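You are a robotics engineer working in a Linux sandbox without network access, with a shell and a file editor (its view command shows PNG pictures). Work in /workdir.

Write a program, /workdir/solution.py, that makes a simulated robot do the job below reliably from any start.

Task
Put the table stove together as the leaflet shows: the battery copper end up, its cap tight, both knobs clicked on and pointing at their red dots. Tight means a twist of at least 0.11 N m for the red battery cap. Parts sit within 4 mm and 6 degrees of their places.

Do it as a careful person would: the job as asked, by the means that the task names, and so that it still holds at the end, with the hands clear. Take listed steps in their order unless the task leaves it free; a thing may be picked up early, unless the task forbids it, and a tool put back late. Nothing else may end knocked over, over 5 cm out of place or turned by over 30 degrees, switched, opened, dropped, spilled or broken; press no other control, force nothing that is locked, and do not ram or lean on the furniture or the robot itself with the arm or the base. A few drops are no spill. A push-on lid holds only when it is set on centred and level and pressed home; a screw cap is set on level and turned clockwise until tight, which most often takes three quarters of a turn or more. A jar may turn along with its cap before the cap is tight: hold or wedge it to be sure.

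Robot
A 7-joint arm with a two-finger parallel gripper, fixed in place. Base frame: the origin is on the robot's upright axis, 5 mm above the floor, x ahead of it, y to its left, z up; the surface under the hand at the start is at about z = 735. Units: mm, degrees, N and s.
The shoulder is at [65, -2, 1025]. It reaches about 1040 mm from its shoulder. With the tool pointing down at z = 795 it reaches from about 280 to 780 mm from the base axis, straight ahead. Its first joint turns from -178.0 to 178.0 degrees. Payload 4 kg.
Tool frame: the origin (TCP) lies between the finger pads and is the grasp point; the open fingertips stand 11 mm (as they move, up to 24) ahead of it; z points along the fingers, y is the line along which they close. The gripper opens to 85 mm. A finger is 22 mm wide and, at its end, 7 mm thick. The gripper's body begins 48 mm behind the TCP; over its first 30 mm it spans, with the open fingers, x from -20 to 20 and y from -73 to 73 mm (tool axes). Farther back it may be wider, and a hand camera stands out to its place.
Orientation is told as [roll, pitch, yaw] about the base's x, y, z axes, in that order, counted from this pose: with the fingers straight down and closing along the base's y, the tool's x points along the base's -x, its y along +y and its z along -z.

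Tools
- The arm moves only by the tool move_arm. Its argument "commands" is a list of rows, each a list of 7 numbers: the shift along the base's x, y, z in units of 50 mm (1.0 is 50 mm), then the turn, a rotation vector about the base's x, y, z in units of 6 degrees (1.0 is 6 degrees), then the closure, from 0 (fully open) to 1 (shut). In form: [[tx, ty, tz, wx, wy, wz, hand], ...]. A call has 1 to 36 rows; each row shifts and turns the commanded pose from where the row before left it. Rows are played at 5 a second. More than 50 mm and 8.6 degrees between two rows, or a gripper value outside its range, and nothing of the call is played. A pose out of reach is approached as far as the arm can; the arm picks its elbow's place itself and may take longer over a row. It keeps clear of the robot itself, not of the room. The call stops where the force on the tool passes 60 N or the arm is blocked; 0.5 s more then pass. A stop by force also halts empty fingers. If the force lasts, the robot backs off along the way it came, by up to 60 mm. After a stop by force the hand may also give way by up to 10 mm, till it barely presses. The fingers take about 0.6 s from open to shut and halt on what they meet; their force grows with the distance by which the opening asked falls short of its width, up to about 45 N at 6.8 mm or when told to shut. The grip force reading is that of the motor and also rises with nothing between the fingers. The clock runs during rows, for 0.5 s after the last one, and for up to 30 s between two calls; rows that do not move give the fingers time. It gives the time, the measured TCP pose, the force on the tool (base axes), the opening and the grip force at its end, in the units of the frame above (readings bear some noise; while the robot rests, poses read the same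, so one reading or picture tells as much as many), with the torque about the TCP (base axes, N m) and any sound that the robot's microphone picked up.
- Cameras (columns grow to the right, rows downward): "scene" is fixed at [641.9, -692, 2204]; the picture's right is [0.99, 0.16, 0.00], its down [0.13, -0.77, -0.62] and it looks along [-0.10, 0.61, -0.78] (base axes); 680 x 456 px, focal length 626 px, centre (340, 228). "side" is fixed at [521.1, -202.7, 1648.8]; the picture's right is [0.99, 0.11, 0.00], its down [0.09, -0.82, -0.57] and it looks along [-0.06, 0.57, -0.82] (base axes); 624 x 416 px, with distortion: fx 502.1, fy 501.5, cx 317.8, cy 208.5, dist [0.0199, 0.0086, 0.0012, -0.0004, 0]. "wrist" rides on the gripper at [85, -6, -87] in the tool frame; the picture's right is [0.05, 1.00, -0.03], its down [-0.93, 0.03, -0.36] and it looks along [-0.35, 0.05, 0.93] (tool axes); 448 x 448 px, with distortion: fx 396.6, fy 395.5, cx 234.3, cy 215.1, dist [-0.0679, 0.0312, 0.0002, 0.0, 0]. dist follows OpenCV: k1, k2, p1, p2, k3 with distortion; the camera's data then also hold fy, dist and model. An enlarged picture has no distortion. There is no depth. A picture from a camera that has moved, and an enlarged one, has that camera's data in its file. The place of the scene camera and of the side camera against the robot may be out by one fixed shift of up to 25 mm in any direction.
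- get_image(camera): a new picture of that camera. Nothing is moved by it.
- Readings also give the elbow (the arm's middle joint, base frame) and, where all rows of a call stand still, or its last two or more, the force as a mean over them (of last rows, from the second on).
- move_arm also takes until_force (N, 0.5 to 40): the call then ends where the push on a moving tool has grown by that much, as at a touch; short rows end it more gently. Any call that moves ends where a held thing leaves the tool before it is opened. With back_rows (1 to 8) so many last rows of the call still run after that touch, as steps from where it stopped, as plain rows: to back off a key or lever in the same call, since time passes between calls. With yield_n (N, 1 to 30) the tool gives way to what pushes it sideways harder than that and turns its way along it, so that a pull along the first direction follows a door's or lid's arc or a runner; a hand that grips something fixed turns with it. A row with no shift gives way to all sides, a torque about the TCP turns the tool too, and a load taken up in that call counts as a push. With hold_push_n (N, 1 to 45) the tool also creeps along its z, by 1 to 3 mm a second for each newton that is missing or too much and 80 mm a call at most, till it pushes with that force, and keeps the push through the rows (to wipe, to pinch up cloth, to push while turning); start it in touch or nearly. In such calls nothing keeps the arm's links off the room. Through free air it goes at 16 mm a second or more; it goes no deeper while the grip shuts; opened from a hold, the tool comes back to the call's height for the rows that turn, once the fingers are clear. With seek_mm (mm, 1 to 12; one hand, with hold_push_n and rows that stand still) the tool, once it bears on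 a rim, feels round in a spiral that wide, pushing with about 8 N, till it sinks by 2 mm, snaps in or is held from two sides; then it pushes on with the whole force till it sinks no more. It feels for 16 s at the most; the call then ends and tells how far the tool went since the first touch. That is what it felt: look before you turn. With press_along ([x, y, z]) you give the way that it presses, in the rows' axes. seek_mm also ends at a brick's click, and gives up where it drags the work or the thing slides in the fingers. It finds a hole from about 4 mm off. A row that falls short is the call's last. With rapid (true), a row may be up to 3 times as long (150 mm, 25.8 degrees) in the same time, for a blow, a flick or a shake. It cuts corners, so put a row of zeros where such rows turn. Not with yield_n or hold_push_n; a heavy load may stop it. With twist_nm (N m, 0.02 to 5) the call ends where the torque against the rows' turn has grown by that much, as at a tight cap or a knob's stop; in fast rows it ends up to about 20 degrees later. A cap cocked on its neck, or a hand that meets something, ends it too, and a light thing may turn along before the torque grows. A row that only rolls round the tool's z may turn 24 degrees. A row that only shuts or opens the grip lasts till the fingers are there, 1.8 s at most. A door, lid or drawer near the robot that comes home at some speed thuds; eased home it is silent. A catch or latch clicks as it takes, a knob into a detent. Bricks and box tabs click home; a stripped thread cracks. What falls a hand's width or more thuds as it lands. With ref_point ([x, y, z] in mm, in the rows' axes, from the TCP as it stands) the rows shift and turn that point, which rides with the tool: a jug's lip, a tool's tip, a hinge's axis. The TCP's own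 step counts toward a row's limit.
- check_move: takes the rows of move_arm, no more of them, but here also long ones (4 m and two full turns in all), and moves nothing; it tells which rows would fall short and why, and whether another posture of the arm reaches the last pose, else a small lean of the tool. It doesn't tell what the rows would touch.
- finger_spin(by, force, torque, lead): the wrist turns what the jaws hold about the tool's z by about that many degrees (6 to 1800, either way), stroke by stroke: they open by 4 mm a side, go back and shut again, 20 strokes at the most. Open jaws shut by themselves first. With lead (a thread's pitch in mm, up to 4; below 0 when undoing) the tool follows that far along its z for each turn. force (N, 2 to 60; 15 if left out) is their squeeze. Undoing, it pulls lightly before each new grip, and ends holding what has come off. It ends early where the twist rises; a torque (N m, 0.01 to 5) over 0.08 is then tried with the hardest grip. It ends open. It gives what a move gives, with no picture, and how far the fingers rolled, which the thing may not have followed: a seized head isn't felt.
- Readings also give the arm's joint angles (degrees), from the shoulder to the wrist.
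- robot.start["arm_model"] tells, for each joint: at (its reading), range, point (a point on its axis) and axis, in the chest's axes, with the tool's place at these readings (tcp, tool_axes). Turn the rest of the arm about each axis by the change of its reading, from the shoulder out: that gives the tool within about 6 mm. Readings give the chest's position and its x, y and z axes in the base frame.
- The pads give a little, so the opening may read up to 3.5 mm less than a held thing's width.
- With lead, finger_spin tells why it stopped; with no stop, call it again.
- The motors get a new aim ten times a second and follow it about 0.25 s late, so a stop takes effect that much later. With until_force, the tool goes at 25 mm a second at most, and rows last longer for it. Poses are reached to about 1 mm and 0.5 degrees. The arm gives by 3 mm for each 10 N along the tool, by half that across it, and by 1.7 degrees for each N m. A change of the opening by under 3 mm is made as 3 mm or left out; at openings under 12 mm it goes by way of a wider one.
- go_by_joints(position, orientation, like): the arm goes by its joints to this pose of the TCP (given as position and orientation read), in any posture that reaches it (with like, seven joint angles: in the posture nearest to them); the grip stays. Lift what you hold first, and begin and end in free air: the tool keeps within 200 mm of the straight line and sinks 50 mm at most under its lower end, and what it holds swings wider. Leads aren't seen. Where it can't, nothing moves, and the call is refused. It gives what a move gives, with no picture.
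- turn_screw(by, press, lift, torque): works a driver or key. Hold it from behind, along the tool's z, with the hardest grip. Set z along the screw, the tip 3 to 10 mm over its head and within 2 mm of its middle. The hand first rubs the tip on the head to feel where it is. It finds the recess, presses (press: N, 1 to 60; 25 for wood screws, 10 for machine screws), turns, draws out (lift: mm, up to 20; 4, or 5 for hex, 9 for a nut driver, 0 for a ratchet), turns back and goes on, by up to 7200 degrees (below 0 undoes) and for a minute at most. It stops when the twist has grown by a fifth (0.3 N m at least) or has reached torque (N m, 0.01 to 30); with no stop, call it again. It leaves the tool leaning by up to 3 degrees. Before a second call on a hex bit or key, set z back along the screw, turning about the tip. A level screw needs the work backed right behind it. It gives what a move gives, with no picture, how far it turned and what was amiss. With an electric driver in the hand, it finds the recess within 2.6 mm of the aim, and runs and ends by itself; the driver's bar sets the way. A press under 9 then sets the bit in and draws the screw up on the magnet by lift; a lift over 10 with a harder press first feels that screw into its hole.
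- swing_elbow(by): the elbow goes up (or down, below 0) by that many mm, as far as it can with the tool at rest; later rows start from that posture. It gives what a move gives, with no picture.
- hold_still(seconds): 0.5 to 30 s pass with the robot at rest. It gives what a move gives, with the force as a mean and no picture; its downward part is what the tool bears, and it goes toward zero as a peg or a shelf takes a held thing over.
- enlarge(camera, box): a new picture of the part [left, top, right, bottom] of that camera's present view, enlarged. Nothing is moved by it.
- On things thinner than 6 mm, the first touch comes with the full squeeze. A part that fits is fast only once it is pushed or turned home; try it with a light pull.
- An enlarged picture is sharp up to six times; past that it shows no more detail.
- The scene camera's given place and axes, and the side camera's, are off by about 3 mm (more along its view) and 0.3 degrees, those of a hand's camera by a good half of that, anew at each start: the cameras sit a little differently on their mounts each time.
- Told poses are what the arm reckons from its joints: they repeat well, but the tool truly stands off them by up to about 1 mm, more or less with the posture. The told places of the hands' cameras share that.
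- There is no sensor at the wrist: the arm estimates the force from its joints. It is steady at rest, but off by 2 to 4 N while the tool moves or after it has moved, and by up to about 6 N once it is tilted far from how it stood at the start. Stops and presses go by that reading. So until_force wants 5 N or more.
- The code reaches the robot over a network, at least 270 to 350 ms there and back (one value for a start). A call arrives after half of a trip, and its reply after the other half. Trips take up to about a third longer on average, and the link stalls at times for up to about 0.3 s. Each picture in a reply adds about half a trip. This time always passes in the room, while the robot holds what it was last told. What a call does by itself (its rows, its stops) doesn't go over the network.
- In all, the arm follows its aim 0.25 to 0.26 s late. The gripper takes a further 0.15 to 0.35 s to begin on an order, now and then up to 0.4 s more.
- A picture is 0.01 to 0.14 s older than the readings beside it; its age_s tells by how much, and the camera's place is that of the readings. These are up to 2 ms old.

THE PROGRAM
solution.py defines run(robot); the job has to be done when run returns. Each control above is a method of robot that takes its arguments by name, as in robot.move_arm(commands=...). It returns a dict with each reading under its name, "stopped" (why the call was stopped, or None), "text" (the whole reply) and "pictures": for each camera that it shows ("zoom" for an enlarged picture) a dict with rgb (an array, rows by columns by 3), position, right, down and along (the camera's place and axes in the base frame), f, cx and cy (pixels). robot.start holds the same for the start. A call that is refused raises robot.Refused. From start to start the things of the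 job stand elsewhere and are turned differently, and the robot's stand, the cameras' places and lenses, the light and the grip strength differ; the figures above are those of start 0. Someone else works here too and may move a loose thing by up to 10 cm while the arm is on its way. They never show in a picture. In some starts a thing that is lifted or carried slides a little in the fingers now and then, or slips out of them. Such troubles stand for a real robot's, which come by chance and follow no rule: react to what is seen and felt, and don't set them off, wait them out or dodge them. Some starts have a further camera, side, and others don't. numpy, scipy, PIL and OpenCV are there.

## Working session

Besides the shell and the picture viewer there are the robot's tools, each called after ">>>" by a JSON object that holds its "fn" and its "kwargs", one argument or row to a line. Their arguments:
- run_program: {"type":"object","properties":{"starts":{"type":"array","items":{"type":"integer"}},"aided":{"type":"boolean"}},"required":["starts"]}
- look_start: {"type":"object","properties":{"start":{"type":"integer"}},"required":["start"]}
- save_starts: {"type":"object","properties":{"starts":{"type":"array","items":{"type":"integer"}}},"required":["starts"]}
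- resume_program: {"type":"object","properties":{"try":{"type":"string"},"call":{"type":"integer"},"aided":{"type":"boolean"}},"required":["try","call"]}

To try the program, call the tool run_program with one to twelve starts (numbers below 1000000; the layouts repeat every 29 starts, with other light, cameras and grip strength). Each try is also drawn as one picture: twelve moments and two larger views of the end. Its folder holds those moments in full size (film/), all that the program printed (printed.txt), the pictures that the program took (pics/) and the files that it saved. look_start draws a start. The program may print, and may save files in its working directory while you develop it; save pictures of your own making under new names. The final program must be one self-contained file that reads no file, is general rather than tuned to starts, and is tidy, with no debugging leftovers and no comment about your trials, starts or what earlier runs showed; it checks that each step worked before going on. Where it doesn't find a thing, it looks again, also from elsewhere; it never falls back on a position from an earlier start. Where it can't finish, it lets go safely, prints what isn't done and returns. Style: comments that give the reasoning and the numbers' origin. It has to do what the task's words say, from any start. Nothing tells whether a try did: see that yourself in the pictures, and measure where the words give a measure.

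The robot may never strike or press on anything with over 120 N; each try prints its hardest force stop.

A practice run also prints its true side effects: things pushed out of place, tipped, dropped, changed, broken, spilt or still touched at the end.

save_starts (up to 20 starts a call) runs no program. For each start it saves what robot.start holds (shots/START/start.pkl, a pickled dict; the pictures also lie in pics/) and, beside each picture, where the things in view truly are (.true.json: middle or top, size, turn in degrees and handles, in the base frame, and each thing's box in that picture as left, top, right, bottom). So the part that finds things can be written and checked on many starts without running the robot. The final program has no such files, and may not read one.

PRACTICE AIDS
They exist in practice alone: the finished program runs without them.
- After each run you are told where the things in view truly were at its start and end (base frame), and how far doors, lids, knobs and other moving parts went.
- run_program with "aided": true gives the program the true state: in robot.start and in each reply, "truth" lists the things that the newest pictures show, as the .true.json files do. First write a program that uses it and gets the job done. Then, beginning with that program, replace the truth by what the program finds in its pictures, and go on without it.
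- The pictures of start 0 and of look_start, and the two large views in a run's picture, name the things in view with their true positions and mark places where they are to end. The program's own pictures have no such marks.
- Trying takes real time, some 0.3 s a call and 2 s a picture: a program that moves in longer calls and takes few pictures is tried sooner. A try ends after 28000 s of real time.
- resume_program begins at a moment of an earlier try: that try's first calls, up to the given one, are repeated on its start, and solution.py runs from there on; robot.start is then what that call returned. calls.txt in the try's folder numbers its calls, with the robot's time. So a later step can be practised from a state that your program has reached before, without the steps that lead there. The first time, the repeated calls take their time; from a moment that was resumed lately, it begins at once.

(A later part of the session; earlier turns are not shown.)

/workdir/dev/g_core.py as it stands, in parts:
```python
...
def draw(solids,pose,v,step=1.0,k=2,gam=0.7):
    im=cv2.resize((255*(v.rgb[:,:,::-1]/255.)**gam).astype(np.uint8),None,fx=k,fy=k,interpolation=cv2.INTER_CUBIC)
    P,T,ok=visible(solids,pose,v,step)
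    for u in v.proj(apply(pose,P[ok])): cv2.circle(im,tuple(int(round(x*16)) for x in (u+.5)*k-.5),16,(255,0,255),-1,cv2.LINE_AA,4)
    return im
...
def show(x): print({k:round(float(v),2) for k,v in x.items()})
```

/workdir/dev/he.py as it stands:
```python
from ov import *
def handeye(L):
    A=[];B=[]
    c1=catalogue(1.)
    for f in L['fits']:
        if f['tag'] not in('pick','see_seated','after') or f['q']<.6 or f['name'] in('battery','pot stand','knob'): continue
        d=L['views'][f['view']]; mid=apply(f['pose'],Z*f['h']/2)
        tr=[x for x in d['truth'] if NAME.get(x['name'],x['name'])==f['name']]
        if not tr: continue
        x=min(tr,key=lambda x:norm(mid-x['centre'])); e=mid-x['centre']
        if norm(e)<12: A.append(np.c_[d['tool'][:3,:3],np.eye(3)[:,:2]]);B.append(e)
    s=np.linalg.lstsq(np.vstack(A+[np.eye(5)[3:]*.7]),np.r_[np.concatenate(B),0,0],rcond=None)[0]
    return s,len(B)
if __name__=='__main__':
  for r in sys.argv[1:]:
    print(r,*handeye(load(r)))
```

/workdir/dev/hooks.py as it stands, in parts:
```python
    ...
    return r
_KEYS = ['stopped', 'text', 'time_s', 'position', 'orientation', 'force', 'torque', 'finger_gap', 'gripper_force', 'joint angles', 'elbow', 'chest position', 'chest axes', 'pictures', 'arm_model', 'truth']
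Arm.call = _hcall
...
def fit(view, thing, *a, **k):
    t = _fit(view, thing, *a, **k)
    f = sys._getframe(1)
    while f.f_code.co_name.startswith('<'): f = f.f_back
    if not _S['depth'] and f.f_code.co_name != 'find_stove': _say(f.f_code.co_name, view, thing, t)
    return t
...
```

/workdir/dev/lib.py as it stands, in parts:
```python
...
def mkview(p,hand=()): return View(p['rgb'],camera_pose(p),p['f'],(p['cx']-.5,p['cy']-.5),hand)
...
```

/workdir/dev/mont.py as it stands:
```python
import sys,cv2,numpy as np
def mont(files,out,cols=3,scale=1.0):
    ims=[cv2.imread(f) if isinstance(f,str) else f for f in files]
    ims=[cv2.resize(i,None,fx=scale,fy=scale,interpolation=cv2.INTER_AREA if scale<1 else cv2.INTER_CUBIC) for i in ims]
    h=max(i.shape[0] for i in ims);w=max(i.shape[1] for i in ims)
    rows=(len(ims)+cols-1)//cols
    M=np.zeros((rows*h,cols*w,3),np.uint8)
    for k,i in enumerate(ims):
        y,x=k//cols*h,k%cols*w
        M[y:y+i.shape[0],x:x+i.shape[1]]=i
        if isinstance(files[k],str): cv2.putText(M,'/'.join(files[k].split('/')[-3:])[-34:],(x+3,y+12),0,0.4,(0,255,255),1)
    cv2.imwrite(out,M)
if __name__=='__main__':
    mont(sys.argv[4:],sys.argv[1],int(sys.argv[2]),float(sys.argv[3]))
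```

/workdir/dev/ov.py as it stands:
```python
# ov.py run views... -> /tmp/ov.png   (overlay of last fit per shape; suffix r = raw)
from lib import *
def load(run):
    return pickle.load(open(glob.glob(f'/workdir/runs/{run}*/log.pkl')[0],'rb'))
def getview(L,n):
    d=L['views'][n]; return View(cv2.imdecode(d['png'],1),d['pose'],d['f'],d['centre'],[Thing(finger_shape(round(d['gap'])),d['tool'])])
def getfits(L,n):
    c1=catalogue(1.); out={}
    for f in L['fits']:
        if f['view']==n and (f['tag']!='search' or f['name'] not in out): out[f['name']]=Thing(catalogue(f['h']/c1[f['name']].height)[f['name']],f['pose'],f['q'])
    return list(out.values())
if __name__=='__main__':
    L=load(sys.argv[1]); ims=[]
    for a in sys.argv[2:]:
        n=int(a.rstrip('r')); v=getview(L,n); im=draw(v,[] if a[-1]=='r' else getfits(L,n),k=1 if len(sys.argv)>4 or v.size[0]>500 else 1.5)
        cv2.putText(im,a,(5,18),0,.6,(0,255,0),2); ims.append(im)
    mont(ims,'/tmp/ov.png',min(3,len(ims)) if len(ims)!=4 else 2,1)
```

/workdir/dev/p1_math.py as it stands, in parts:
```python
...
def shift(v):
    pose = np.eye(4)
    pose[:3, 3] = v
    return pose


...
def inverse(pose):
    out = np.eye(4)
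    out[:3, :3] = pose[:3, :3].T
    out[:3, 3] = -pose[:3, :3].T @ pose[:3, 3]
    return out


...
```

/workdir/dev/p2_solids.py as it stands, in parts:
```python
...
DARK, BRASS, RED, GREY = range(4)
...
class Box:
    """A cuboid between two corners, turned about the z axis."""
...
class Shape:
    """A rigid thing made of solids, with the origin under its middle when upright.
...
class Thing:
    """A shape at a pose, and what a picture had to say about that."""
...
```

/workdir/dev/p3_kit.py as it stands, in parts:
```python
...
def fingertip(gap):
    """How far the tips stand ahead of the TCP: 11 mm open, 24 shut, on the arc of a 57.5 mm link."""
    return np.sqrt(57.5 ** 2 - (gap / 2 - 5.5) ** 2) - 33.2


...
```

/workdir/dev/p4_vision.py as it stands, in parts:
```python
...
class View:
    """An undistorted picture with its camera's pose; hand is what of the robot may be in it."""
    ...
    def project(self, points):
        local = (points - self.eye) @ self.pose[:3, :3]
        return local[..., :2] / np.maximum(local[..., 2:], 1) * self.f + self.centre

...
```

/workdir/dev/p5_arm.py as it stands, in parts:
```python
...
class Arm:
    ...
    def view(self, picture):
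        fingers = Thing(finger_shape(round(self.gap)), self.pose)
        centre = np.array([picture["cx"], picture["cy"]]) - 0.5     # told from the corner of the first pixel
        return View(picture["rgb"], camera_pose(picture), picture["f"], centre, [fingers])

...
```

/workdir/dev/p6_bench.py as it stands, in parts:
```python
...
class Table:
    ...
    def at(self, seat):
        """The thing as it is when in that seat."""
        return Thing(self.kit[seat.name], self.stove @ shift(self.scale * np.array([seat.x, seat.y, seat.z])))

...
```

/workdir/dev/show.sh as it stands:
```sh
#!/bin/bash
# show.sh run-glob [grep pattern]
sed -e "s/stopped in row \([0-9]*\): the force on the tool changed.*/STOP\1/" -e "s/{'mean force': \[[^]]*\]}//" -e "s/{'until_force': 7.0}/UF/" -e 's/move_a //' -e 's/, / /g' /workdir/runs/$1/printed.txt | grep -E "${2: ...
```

View /tmp/ov.png

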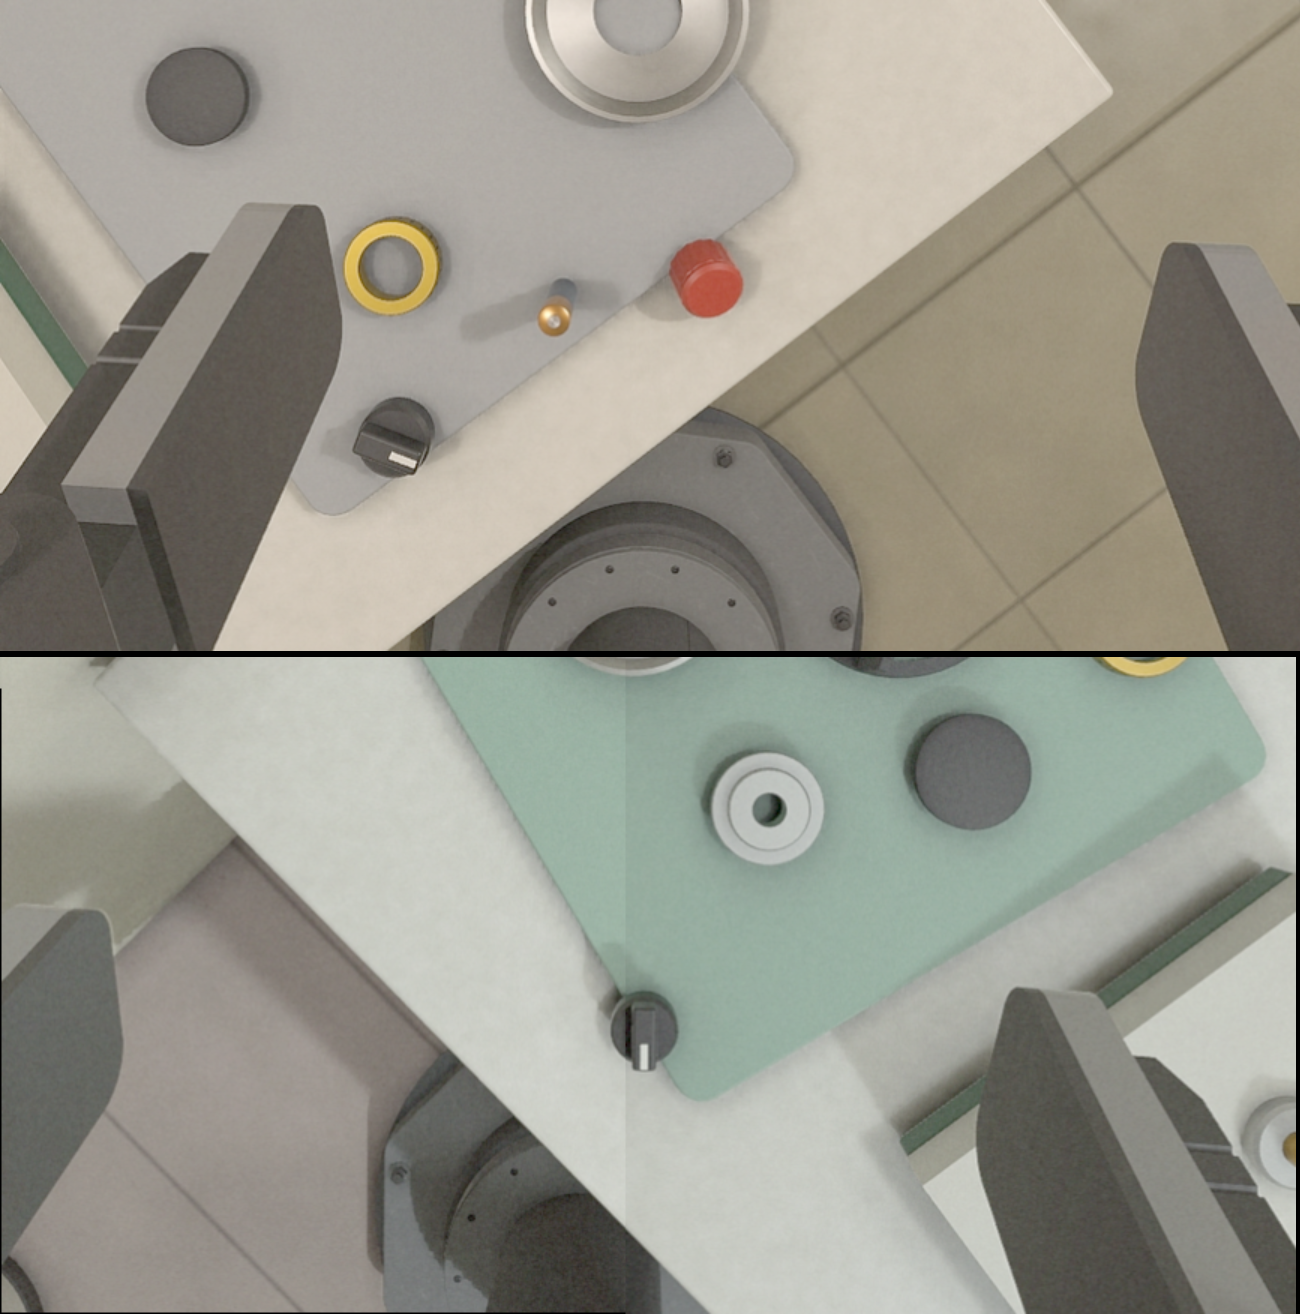

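```bash
cd /workdir/dev && export OMP_NUM_THREADS=1 OPENBLAS_NUM_THREADS=1; cat > c1.py <<'E'
from he import *
from scipy.optimize import minimize
from scipy.ndimage import map_coordinates
data=[]
runs=[f'014_start{s}' for s in (1,2,3,5,6)]
E={}
for r in runs:
    L=load(r); E[r]=handeye(L)[0][:3]
    c=[(n,d['gap']) for n,d in enumerate(L['views']) if d['f']<500 and 38<d['gap']<70]
    print(r,c)
    for n,g in c[:4]:
        d=L['views'][n]; v=getview(L,n); v=View(v.rgb,inverse(d['tool'])@v.pose,v.f,v.centre,[]); data.append((r,g,v))
pickle.dump((E,[(r,g,v.rgb,v.pose,v.f,v.centre) for r,g,v in data]),open('/tmp/pads.pkl','wb'))
def pads(g,a=0,b=1,c=7.5,w=11,t=-1,l=37.5):
    tip=fingertip(g)+t
    return Shape('pads',[Box(DARK,(-w,s*(g/2+a),tip-l),(w,s*(g/2+c),tip)) for s in(-1,1)],360)
ims=[]
for r,g,v in data[::3]:
    ims.append(draw(v,[Thing(pads(g),shift(E[r]))],k=2,gam=.5,label=False)[440:])
mont(ims,'/tmp/ov.png',2,1)
E
python3 c1.py
```

```text
014_start1 [(25, 68.0), (31, 55.5), (33, 59.5), (35, 63.5), (37, 67.5)]
014_start2 [(25, 67.0), (31, 55.1), (37, 67.3), (43, 55.4), (46, 68.4), (52, 68.4), (58, 57.2)]
014_start3 [(45, 65.9), (48, 54.2), (54, 54.2), (60, 65.5), (66, 53.8), (72, 67.1), (78, 55.4), (170, 45.6), (182, 49.5), (190, 49.5)]
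014_start5 [(25, 67.5), (31, 55.2), (37, 67.5), (43, 56.1), (55, 69.3), (61, 69.3), (67, 57.6), (126, 38.1)]
014_start6 [(25, 67.5), (31, 55.9), (37, 67.5), (43, 55.9), (49, 69.1), (55, 57.5)]
```

View /tmp/ov.png

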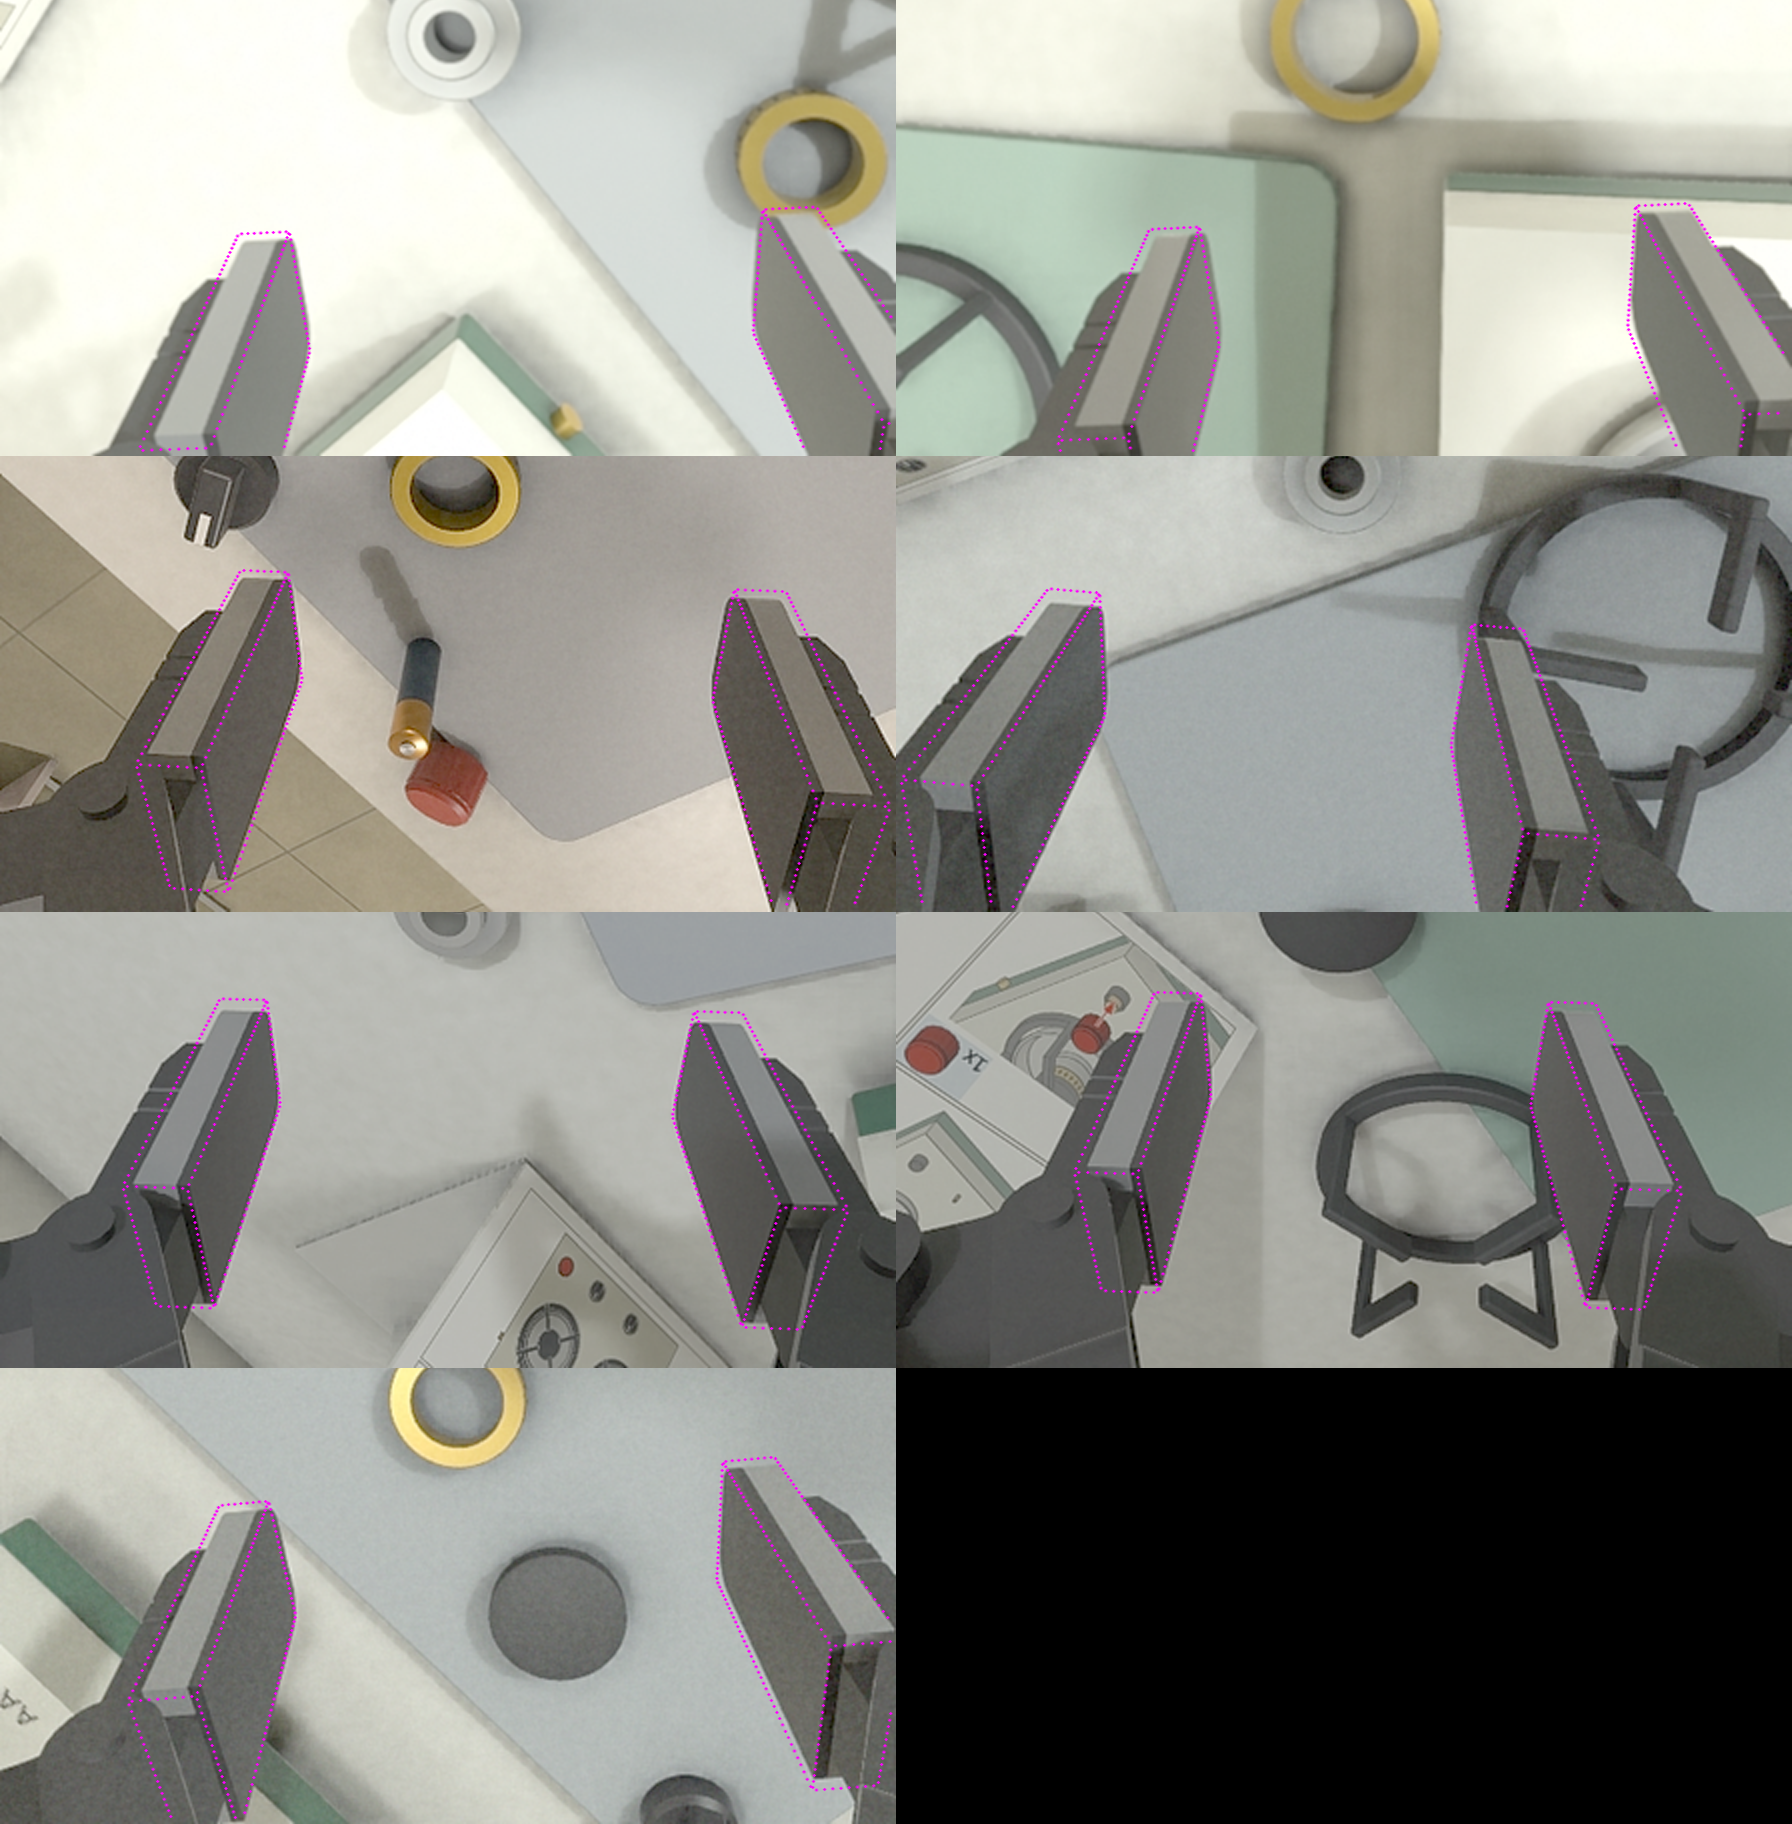

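```bash
cd /workdir/dev && export OMP_NUM_THREADS=1 OPENBLAS_NUM_THREADS=1; cat > c2.py <<'E'
from he import *
E,D=pickle.load(open('/tmp/pads.pkl','rb'))
data=[(r,g,View(rgb,pose,f,c,[])) for r,g,rgb,pose,f,c in D]
def pads(g,a=0,b=1,c=6.5,w=11,t=-1.5,l=36.5,t2=-2.5):
    tip=fingertip(g)
    return Shape('pads',[Box(DARK,(-w,s*(g/2+i),tip+t-l),(w,s*(g/2+o),tip+tt)) for s in(-1,1) for i,o,tt in((a,b,t),(b,c,t2))],360)
def ev(p,show=False,init=True):
    Q=[];R=[]
    for r,g,v in data if show else data[::2]:
        t=fit(v,Thing(pads(g,**p),shift(E[r]*init)),4,.2)
        if not init: t=fit(v,t,4,.2)
        Q.append(t.quality); R.append(t.middle-t.shape.middle-E[r])
        if show: print(r,g,'%.2f'%t.quality,R[-1])
    return np.mean(Q),np.mean(R,0),np.std(R,0)
if __name__=='__main__':
  p=dict(a=0,b=1,c=6.5,w=11,t=-1.5,l=36.5,t2=-2.5); best=ev(p); print(best)
  for step in(.4,.2):
    for k in 'a b c w l t2'.split():
        for s in(1,-1):
            while True:
                q={**p,k:round(p[k]+s*step,2)}; e=ev(q)
                if e[0]>best[0]: p,best=q,e
                else: break
  print(p,best); print(ev(p,True,False))
E
time python3 c2.py
```

```text
(np.float64(0.5507197972181352), array([0.65, 0.1 , 1.18]), array([0.35, 0.29, 1.21]))
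{'a': -0.2, 'b': 1.4, 'c': 6.5, 'w': 10.8, 't': -1.5, 'l': 35.7, 't2': -3.3} (np.float64(0.7553581143844991), array([ 0.47,  0.09, -0.49]), array([0.32, 0.29, 0.55]))
014_start1 68.0 0.85 [0.34 0.04 0.52]
014_start1 55.5 0.84 [ 0.58  0.51 -0.22]
014_start1 59.5 0.82 [ 0.72  0.54 -0.11]
014_start1 63.5 0.81 [ 0.77  0.53 -0.13]
014_start2 67.0 0.73 [ 0.37 -0.04 -0.28]
014_start2 55.1 0.78 [ 1.14 -0.44  0.17]
014_start2 67.3 0.69 [ 0.37 -0.29  0.07]
014_start2 55.4 0.75 [ 0.75  0.13 -0.92]
014_start3 65.9 0.78 [-0.26  0.45 -0.09]
014_start3 54.2 0.78 [-0.09  0.29 -0.43]
014_start3 54.2 0.72 [ 0.39  0.01 -0.99]
014_start3 65.5 0.68 [-0.78  0.05 -0.28]
014_start5 67.5 0.80 [ 0.4   0.04 -1.  ]
014_start5 55.2 0.75 [ 0.54 -0.19 -1.36]
014_start5 67.5 0.77 [ 0.68  0.07 -1.12]
014_start5 56.1 0.76 [ 0.46  0.25 -0.57]
014_start6 67.5 0.71 [ 0.83 -0.35 -1.18]
014_start6 55.9 0.78 [ 0.68  0.15 -1.13]
014_start6 67.5 0.69 [ 0.9   0.43 -0.67]
014_start6 55.9 0.78 [ 1.01  0.37 -1.24]
(np.float64(0.7639993226222611), array([ 0.49,  0.13, -0.55]), array([0.44, 0.29, 0.53]))
real	0m10.552s
user	0m10.211s
sys	0m0.116s
```

```bash
cd /workdir/dev && cat > at.sh <<'E'
#!/bin/bash
# at.sh run from to [width]
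./show.sh $1 . ${4:-170} | awk -v a=$2 -v b=$3 '/^   #/{n=substr($1,2)+0} n>=a && n<=b'
E
chmod +x at.sh; ./at.sh 014_start2 135 139; echo; ./at.sh 014_start3 173 176; echo; ./at.sh 014_start3 268 279; echo; ./at.sh 014_start3 319 323; echo;  ./at.sh 014_start5 141 145; echo; ./at.sh 014_start5 249 256; echo; ./at.sh 014_start5 425 440
```

```text
   #136 250.2 n3 UF p[89.8 592.2 768.6] o[-0.1 0.1 -75.3] F[2.7 0.3 1.4] T[0.03 0.57 0.04] g68.8/0.0 j[-11  53  10]  
   #137 252.2 n1  p[89.7 592.4 769.2] o[0.0 0.1 -75.3] F[2.2 0.0 1.7] T[0.09 0.49 0.02] g56.5/43.3 j[-11  53  10]  
   #138 254.0 n1 {'until_force': 14.0} p[89.7 592.4 789.0] o[0.0 0.3 -75.2] F[1.1 1.0 -0.3] T[-0.02 0.21 -0.18] g0.0/35.2 j[-10  55  11] stopped in row 1: the held thing 
large burner lid: the large burner lid didn't come up
> recover #138
   #139 255.7 n1  p[89.7 592.6 789.2] o[0.0 0.3 -75.2] F[1.0 1.0 -0.2] T[-0.03 0.22 -0.17] g68.0/0.0 j[-10  55  11]  

   #174 303.2 n3 UF p[749.3 240.9 761.7] o[0.1 5.8 -165.2] F[0.2 0.8 0.9] T[-0.12 0.14 -0.1] g53.4/0.0 j[ 0 67 -5]  
   #175 305.2 n1  p[749.4 240.8 762.0] o[0.1 5.9 -165.2] F[-0.1 0.7 1.0] T[-0.15 0.12 -0.03] g41.7/40.8 j[ 0 67 -5]  
   #176 307.1 n1 {'until_force': 14.0} p[749.1 240.7 782.1] o[0.1 5.9 -165.2] F[-0.2 0.6 -0.5] T[-0.13 -0.13 -0.18] g0.0/22.2 j[ 0 69 -5] stopped in row 1: the held thing
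small burner head: the small burner head didn't come up
> recover #176

   #269 472.3 n3 UF p[169.0 688.1 804.5] o[0.0 0.0 159.2] F[-0.1 1.5 1.3] T[-0.27 -0.01 0.0] g17.2/0.0 j[  9  78 -99]  
   #270 473.7 n1  p[169.0 688.2 804.9] o[-0.1 0.0 159.1] F[-0.2 1.4 1.2] T[-0.27 -0.04 -0.06] g5.5/39.6 j[  9  77 -99]  
   #271 475.4 n1 {'until_force': 14.0} p[168.9 687.9 824.7] o[0.0 -0.1 159.2] F[1.1 0.9 -2.6] T[-0.16 -0.07 -0.04] g5.5/39.8 j[  9  80 -99]  
   #272 477.5 n13  p[206.7 619.1 911.4] o[-0.1 0.1 161.6] F[0.5 0.9 0.8] T[-0.12 0.02 -0.11] g0.0/31.4 j[  8  78 -92] stopped in row 5: the held thing left the tool; the 
pot stand: the arm stopped in row 5: the held thing left the tool; the commanded pose is now the measured one
> recover #272
   #273 478.7 n1  p[206.5 619.3 911.5] o[-0.1 0.1 161.6] F[0.5 0.9 0.6] T[-0.12 0.01 -0.13] g0.0/31.0 j[  8  78 -92]  
   #274 480.2 n1  p[206.5 619.3 911.5] o[-0.1 0.1 161.6] F[0.4 1.0 0.6] T[-0.13 0.01 -0.1] g16.8/0.0 j[  8  78 -92]  
   #275 481.7 n3  p[207.1 619.2 956.1] o[-0.1 0.1 161.6] F[1.2 1.6 -0.1] T[-0.3 0.03 -0.16] g16.8/0.0 j[  8  85 -92]  
   #276 483.9 n7  p[276.2 595.8 1052.6] o[-0.1 0.0 150.0] F[1.2 0.5 0.4] T[-0.04 0.2 -0.04] g16.8/0.0 j[ 10 104 -98]  
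  v81 search pot stand q0.52 s0.85 c1.0 at[166.5 700.1 773.2] tilt 0.7  err[3.5 1.1 3.2] truetilt 0
  v81 search pot stand q0.21 s0.45 c0.9 at[ 74.  746.4 784.6] tilt 7.4  err[-89.   47.4  14.6] truetilt 0
  v82 search pot stand q0.55 s0.85 c1.0 at[166.8 700.1 774. ] tilt 0.6  err[3.8 1.1 4. ] truetilt 0
  v82 search pot stand q0.22 s0.82 c1.0 at[183.6 685.7 802.5] tilt 120.4  err[ 20.6 -13.3  32.5] truetilt 0
  v82 inspect pot stand q0.55 s0.85 c1.0 at[166.8 700.1 774. ] tilt 0.6 d[ 0.3 -0.1  0.9] [-0.1  0.  -0.1] err[3.8 1.1 4. ] truetilt 0
> plan  #278
  plan 0.1s ('cost 0.00' 'width 5.0' 'lean pick 0 drop 0' array([-34.6 -34.6  59.1]))
   #279 492.6 n15  p[145.6 655.6 849.8] o[0.3 -0.1 -115.1] F[0.0 1.8 -0.7] T[-0.08 0.04 -0.08] g16.8/0.0 j[ -7  75 -20]  
  v83 pick pot stand q0.64 s0.89 c1.0 at[164.7 704.4 774.8] tilt 0.8 d[-1.6  4.   1.8] [ 0.6  0.5 -0.1] err[1.7 5.4 4.8] truetilt 0

   #319 576.1 n21  p[289.3 321.9 888.6] o[-0.3 -5.8 33.9] F[1.2 1.4 0.4] T[-0.28 0.14 -0.11] g11.3/40.8 j[-16  40 146]  
  v96 after knob q0.69 s0.74 c1.0 at[289.4 321.7 863.2] tilt 0.4 d[-0.4 -0.4  0.8] [-0.   0.2  0. ] err[-2.6 -2.3  4.2] truetilt 1
  v96 line_up spindle q0.07 s1.00 c0.0 at[289.2 321.6 800.9] tilt 0.0 d[-0.5 -0.5 -0. ] [ 0. -0. -0.] 
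   #321 579.1 n2 {'until_force': 14.0} p[289.5 322.0 858.7] o[-0.1 -6.4 34.8] F[0.7 0.8 1.1] T[-0.12 0.04 -0.08] g11.3/41.0 j[-15  34 144]  
  v97 after knob q0.64 s0.77 c1.0 at[289.5 321.7 832.8] tilt 0.1 d[-0.3 -0.4 -0.6] [-0.   0.1  0. ] err[-2.5 -2.3  3.8] truetilt 0
  v97 line_up spindle q0.00 s0.00 c1.0 at[291.  322.8 801. ] tilt 0.0 d[1.3 0.7 0.1] [ 0. -0. -0.] 
   #323 581.0 n2 {'until_force': 14.0} p[289.3 322.9 850.4] o[-0.2 -6.3 34.3] F[1.3 0.8 0.5] T[-0.18 0.24 -0.09] g11.3/40.7 j[-14  33 143]  
knob: the spindle isn't where it was
> recover #323

   #141 252.9 n9  p[384.4 502.4 908.8] o[0.2 -6.2 97.1] F[0.6 -1.9 -0.8] T[0.17 -0.02 -0.18] g56.1/47.0 j[  16   65 -127]  
  v46 after large burner lid q0.66 s0.87 c1.0 at[385.7 503.6 889.5] tilt 1.0 d[1.4 0.9 0.2] [ 0.7  0.2 -0. ] err[ 1.7 -1.4 -1.5] truetilt 1
  v46 line_up large flame ring q0.21 s0.68 c1.0 at[386.5 502.3 832.3] tilt 0.0 d[ 1.3 -0.4 -0. ] [-0.  0.  0.] err[0.5 2.3 1.3] truetilt 0
   #143 255.7 n2 {'until_force': 14.0} p[384.5 501.4 878.2] o[-0.3 -5.3 97.2] F[0.3 -1.8 -0.1] T[0.22 -0.02 -0.08] g56.1/46.6 j[  16   61 -127]  
  v47 after large burner lid q0.65 s0.86 c1.0 at[385.8 502.4 858.7] tilt 0.2 d[-0.2  0.1 -0.1] [0.1 0.1 0. ] err[ 1.8 -1.6 -1.3] truetilt 1
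  v47 line_up large flame ring q0.26 s0.48 c0.8 at[385.5 503.8 832.3] tilt 0.0 d[0.3 1.1 0. ] [-0. -0. -0.] err[-0.5  3.8  1.3] truetilt 0
   #145 257.6 n2 {'until_force': 14.0} p[383.7 501.3 869.7] o[0.1 -5.1 97.1] F[3.7 -2.0 0.2] T[0.13 0.35 -0.02] g56.1/47.0 j[  16   60 -127]  
large burner lid: the large flame ring isn't where it was
> recover #145

   #251 457.5 n25  p[183.2 390.6 827.4] o[14.0 14.2 -12.6] F[1.2 -1.9 0.2] T[0.14 -0.19 0.0] g24.0/0.1 j[-39  19  91]  
   #252 459.8 swing_ n0 {'by': 300} p[183.4 390.9 827.2] o[14.0 14.2 -12.6] F[3.2 -2.2 -0.1] T[0.26 0.24 0.01] g24.0/0.1 j[-22  20 122]  {'out of reach approached as far 
  v81 pick knob q0.37 s1.00 c1.0 at[167.8 408.5 760.7] tilt 27.4 d[-4.8 -1.8  0.9] [-5.9  1.6 -0. ] err[-2.2  0.5  1.7] truetilt 30
knob: the knob is no longer where it was
> recover #253
   #254 461.8 n1  p[183.5 390.9 827.3] o[14.0 14.1 -12.6] F[3.1 -2.4 -0.2] T[0.3 0.24 0.02] g27.9/0.0 j[-22  20 122]  
   #255 463.2 n3  p[191.4 378.0 869.3] o[14.1 14.1 -12.6] F[1.4 -2.8 -0.7] T[0.34 0.01 -0.26] g27.9/0.0 j[-22  28 122]  
   #256 465.6 n8  p[125.7 408.0 916.3] o[-0.1 -0.1 15.2] F[2.3 -1.4 -0.3] T[0.24 0.14 -0.03] g27.9/0.0 j[-19  54 105]  
  v82 search knob q0.69 s1.00 c1.0 at[168.6 406.9 759.2] tilt 29.5  err[-1.4 -1.1  0.2] truetilt 30
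  v82 search knob q0.41 s0.96 c1.0 at[222.5 426.8 762.3] tilt 57.4  err[52.5 18.8  3.3] truetilt 30
  v83 search knob q0.83 s1.00 c1.0 at[168.  406.7 760.2] tilt 29.5  err[-2.  -1.3  1.2] truetilt 30
  v83 search knob q0.39 s1.00 c1.0 at[164.2 408.1 750.1] tilt 162.9  err[-5.8  0.1 -8.9] truetilt 30
  v83 inspect knob q0.83 s1.00 c1.0 at[168.  406.7 760.2] tilt 29.5 d[-0.6 -0.2  1. ] [ 0.3 -0.3  0.8] err[-2.  -1.3  1.2] truetilt 30
> plan  #258
  plan 0.1s ('cost 0.71' 'width 11.5' 'lean pick 20 drop 12' array([ 0.   7.5 37.8]))

   #427 748.6 n14  p[398.3 508.4 926.9] o[0.4 -0.3 -120.2] F[1.9 -2.4 1.1] T[0.46 0.09 -0.06] g38.1/0.1 j[-16  77  -4]  
  v132 search large burner lid q0.56 s0.99 c1.0 at[386.2 504.9 837.8] tilt 23.5  err[ 0.2  3.9 -0.2] truetilt 0
  v132 search large burner lid q0.32 s0.65 c0.7 at[360.4 455.9 843.4] tilt 14.0  err[-25.6 -45.1   5.4] truetilt 0
   #429 751.4 n7  p[519.2 412.3 927.1] o[0.0 0.4 -120.0] F[0.8 -1.3 1.3] T[0.08 -0.04 -0.08] g38.1/0.0 j[-16  77  11]  
  v133 search small burner lid q0.60 s1.00 c1.0 at[507.  409.4 838.4] tilt 1.7  err[-0.   4.4  0.4] truetilt 0
   #431 753.9 n6  p[489.2 300.7 897.7] o[-0.1 -0.3 -120.0] F[2.3 -2.0 2.6] T[0.1 0.39 -0.09] g38.1/0.1 j[-17  62  16]  
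  v134 search well q0.71 s1.00 c0.6 at[476.2 294.5 806.4] tilt 3.2  
  v132 measure_stove large burner lid q0.54 s1.00 c1.0 at[385.7 503.9 837.5] tilt 0.1 d[ 1.4  0.9 -0.9] [ 0. -0.  0.] err[-0.3  2.9 -0.5] truetilt 0
  v133 measure_stove small burner lid q0.56 s1.00 c1.0 at[506.8 409.1 837.7] tilt 0.1 d[-0.3 -0.5 -0.7] [ 0.1 -0.   0. ] err[-0.2  4.1 -0.3] truetilt 0
  v134 measure_stove well q0.62 s1.00 c0.6 at[476.4 294.8 807.1] tilt 0.1 d[0.1 0.  0.7] [ 0.1 -0.  -0. ] 
  v132 measure_stove large burner lid q0.54 s1.00 c1.0 at[385.7 503.9 837.5] tilt 0.1 d[-0. -0.  0.] [ 0. -0. -0.] err[-0.3  2.9 -0.5] truetilt 0
  v133 measure_stove small burner lid q0.56 s1.00 c1.0 at[506.8 409.1 837.7] tilt 0.1 d[-0. -0. -0.] [ 0.1 -0.   0. ] err[-0.2  4.1 -0.3] truetilt 0
  v134 measure_stove well q0.63 s1.00 c0.6 at[476.4 294.8 807.1] tilt 0.1 d[ 0. -0. -0.] [ 0.1  0.  -0. ] 
  v132 measure_stove large burner lid q0.54 s1.00 c1.0 at[385.7 503.9 837.5] tilt 0.1 d[-0. -0.  0.] [ 0. -0. -0.] err[-0.3  2.9 -0.5] truetilt 0
  v133 measure_stove small burner lid q0.55 s1.00 c1.0 at[506.8 409.1 837.7] tilt 0.1 d[-0. -0.  0.] [ 0.1 -0.  -0. ] err[-0.2  4.1 -0.3] truetilt 0
  v134 measure_stove well q0.63 s1.00 c0.6 at[476.4 294.8 807.1] tilt 0.1 d[ 0. -0. -0.] [ 0.1  0.  -0. ] 
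  stove [427.6 432.9 801.5] -38.4 scale 1.0387 level 739.7 [{'name': 'table stove' 'centre': [427.0 429.0 782.0] 'size': [316.0 233.0 83.0] 'yaw': -38.0 'tilt': 0 'foot_t
> list_parts  #432
  1 parts 4.6s [('battery' [-198.0 565.0 761.0] 0.57 177)]
   #433 764.5 n23  p[-124.2 550.2 934.7] o[-3.4 -6.9 -55.1] F[1.6 -1.5 1.8] T[0.15 0.17 -0.02] g38.1/0.0 j[-34  88   3] stopped in row 22: the force on the tool passed it
battery: the arm stopped in row 22: the force on the tool passed its limit at 63 N (the readings are from after the stop); the commanded pose is now the measured one
> recover #433
   #434 766.3 n1  p[-121.3 549.1 932.5] o[-2.6 -8.6 -54.1] F[1.3 0.2 0.5] T[0.06 0.14 -0.03] g42.0/0.1 j[-34  91   4]  {'stops so far': '1 the hardest at 63 N'}
   #435 767.5 n2  p[-116.5 552.8 968.9] o[-2.9 -9.9 -54.7] F[13.1 -12.6 -7.3] T[0.43 0.64 -0.36] g42.0/0.1 j[-29  98   7]  {'stops so far': '1 the hardest at 63 N'}
   #436 768.8 n2  p[-117.1 553.5 970.9] o[-3.0 -9.3 -54.7] F[21.1 -18.4 -14.8] T[0.29 0.76 -0.68] g42.0/0.0 j[-29  98   7]  {'stops so far': '1 the hardest at 63 N'}
   #437 770.5 n7  p[-130.0 548.2 972.8] o[-3.1 -5.8 -62.7] F[1.7 -1.7 4.8] T[0.19 0.12 -0.22] g42.5/0.1 j[-29  91  -2] stopped in row 5: the arm was blocked (hand on some
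battery: the arm stopped in row 5: the arm was blocked (hand on something outside); the commanded pose is now the measured one
> recover #437
   #438 772.0 n1  p[-127.2 548.6 970.5] o[-2.1 -8.3 -61.8] F[4.1 -2.3 3.0] T[0.35 0.38 -0.13] g46.0/0.1 j[-28  95  -1]  {'stops so far': '2 the hardest at 63 N'}
   #439 773.2 n2  p[-124.1 552.5 1010.1] o[-2.3 -8.6 -62.3] F[11.0 -11.5 -5.6] T[0.64 0.51 -0.53] g46.4/0.1 j[-28 103   1]  {'stops so far': '2 the hardest at 63 N'}
   #440 775.0 n7  p[-132.7 555.4 1005.3] o[-2.2 -3.0 -66.9] F[5.7 -3.5 1.9] T[0.25 0.37 -0.19] g46.0/0.1 j[-28  92  -5] stopped in row 5: the arm was blocked (hand on som
battery: the arm stopped in row 5: the arm was blocked (hand on something outside); the commanded pose is now the measured one
> recover #440
```

```bash
cd /workdir/dev && export OMP_NUM_THREADS=1 OPENBLAS_NUM_THREADS=1; cat > mv.py <<'E'
# mv.py run:view[r] ... -> /tmp/ov.png
from ov import *
ims=[];C={}
for a in sys.argv[1:]:
    r,n=a.split(':'); L=C.get(r) or C.setdefault(r,load(r+'/../'+r if 0 else r))
    for m in n.split(','):
        k=int(m.rstrip('r')); v=getview(L,k); im=draw(v,[] if m[-1]=='r' else getfits(L,k),k=448/v.size[0]); im=cv2.resize(im,(448,448))
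        cv2.putText(im,r[4:]+' '+m,(5,18),0,.6,(0,255,0),2); ims.append(im)
mont(ims,'/tmp/ov.png',min(3,len(ims)) if len(ims) not in(4,7,8) else 4,1)
E
sed -i "s#f'/workdir/runs/{run}\*/log.pkl'#f'/workdir/runs/{run}/log.pkl'#" ov.py
python3 mv.py 014_start3:96,97 014_start5:46,47 014_start5:46r,132
```

```text
(no output)
```

View /tmp/ov.png

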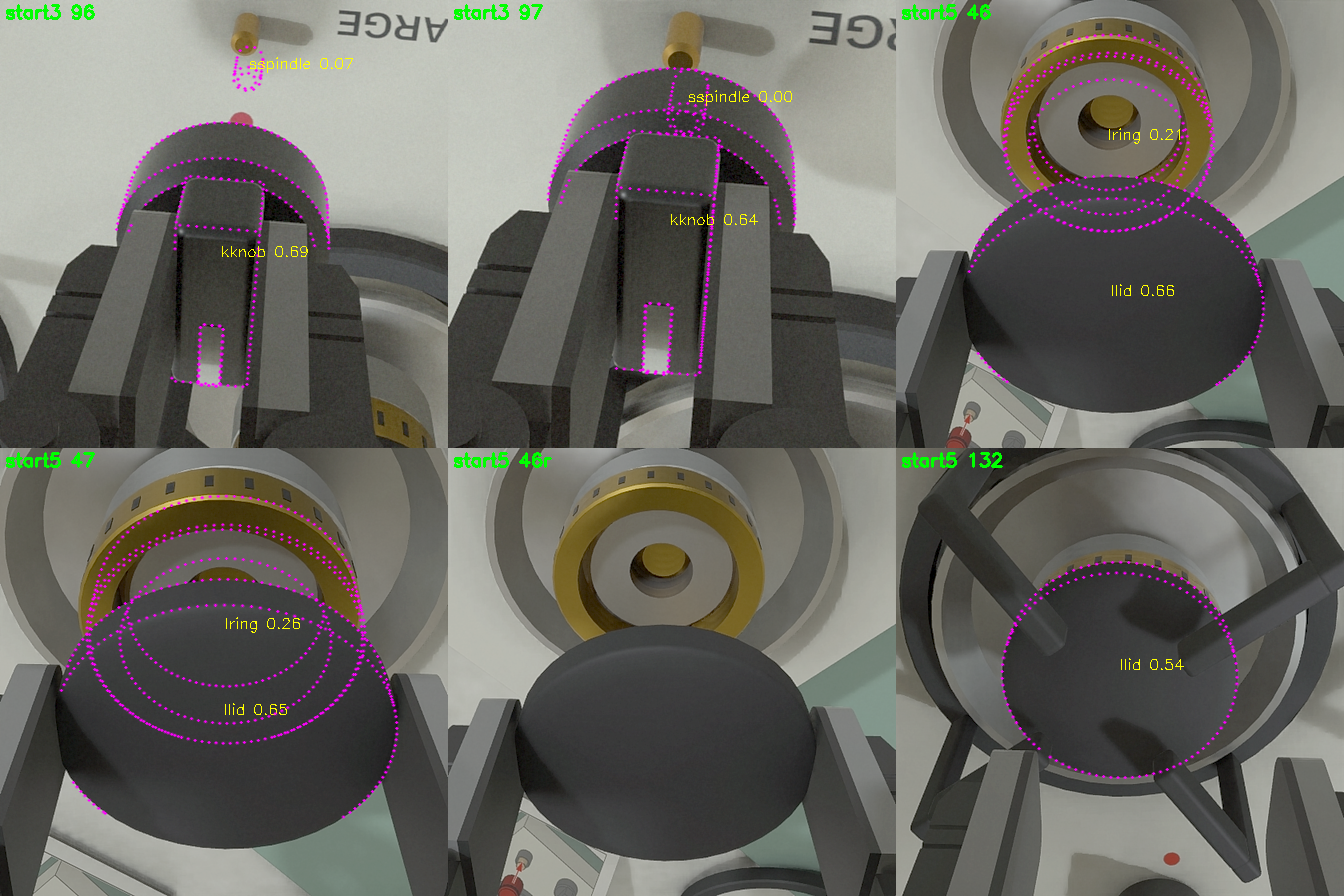

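```bash
cd /workdir/dev && python3 - <<'E'
from lib import *
ims=[]
for s in (5,1,2,3,4,6,9,16,22):
    im=cv2.imread(f'/workdir/shots/{s}/pics/000_scene.png'); cv2.putText(im,str(s),(5,25),0,1,(0,255,0),2)
    if s==5:
        v=mkview(pickle.load(open('/workdir/shots/5/start.pkl','rb'))['pictures']['scene'])
        for z in (740,1010): cv2.circle(im,tuple(int(x) for x in v.project(np.array([-181,632,z]))),4,(255,0,255),-1)
    ims.append(cv2.resize(im,(620,416)))
mont(ims,'/tmp/ov.png',3,1)
E
```

```text
(no output)
```

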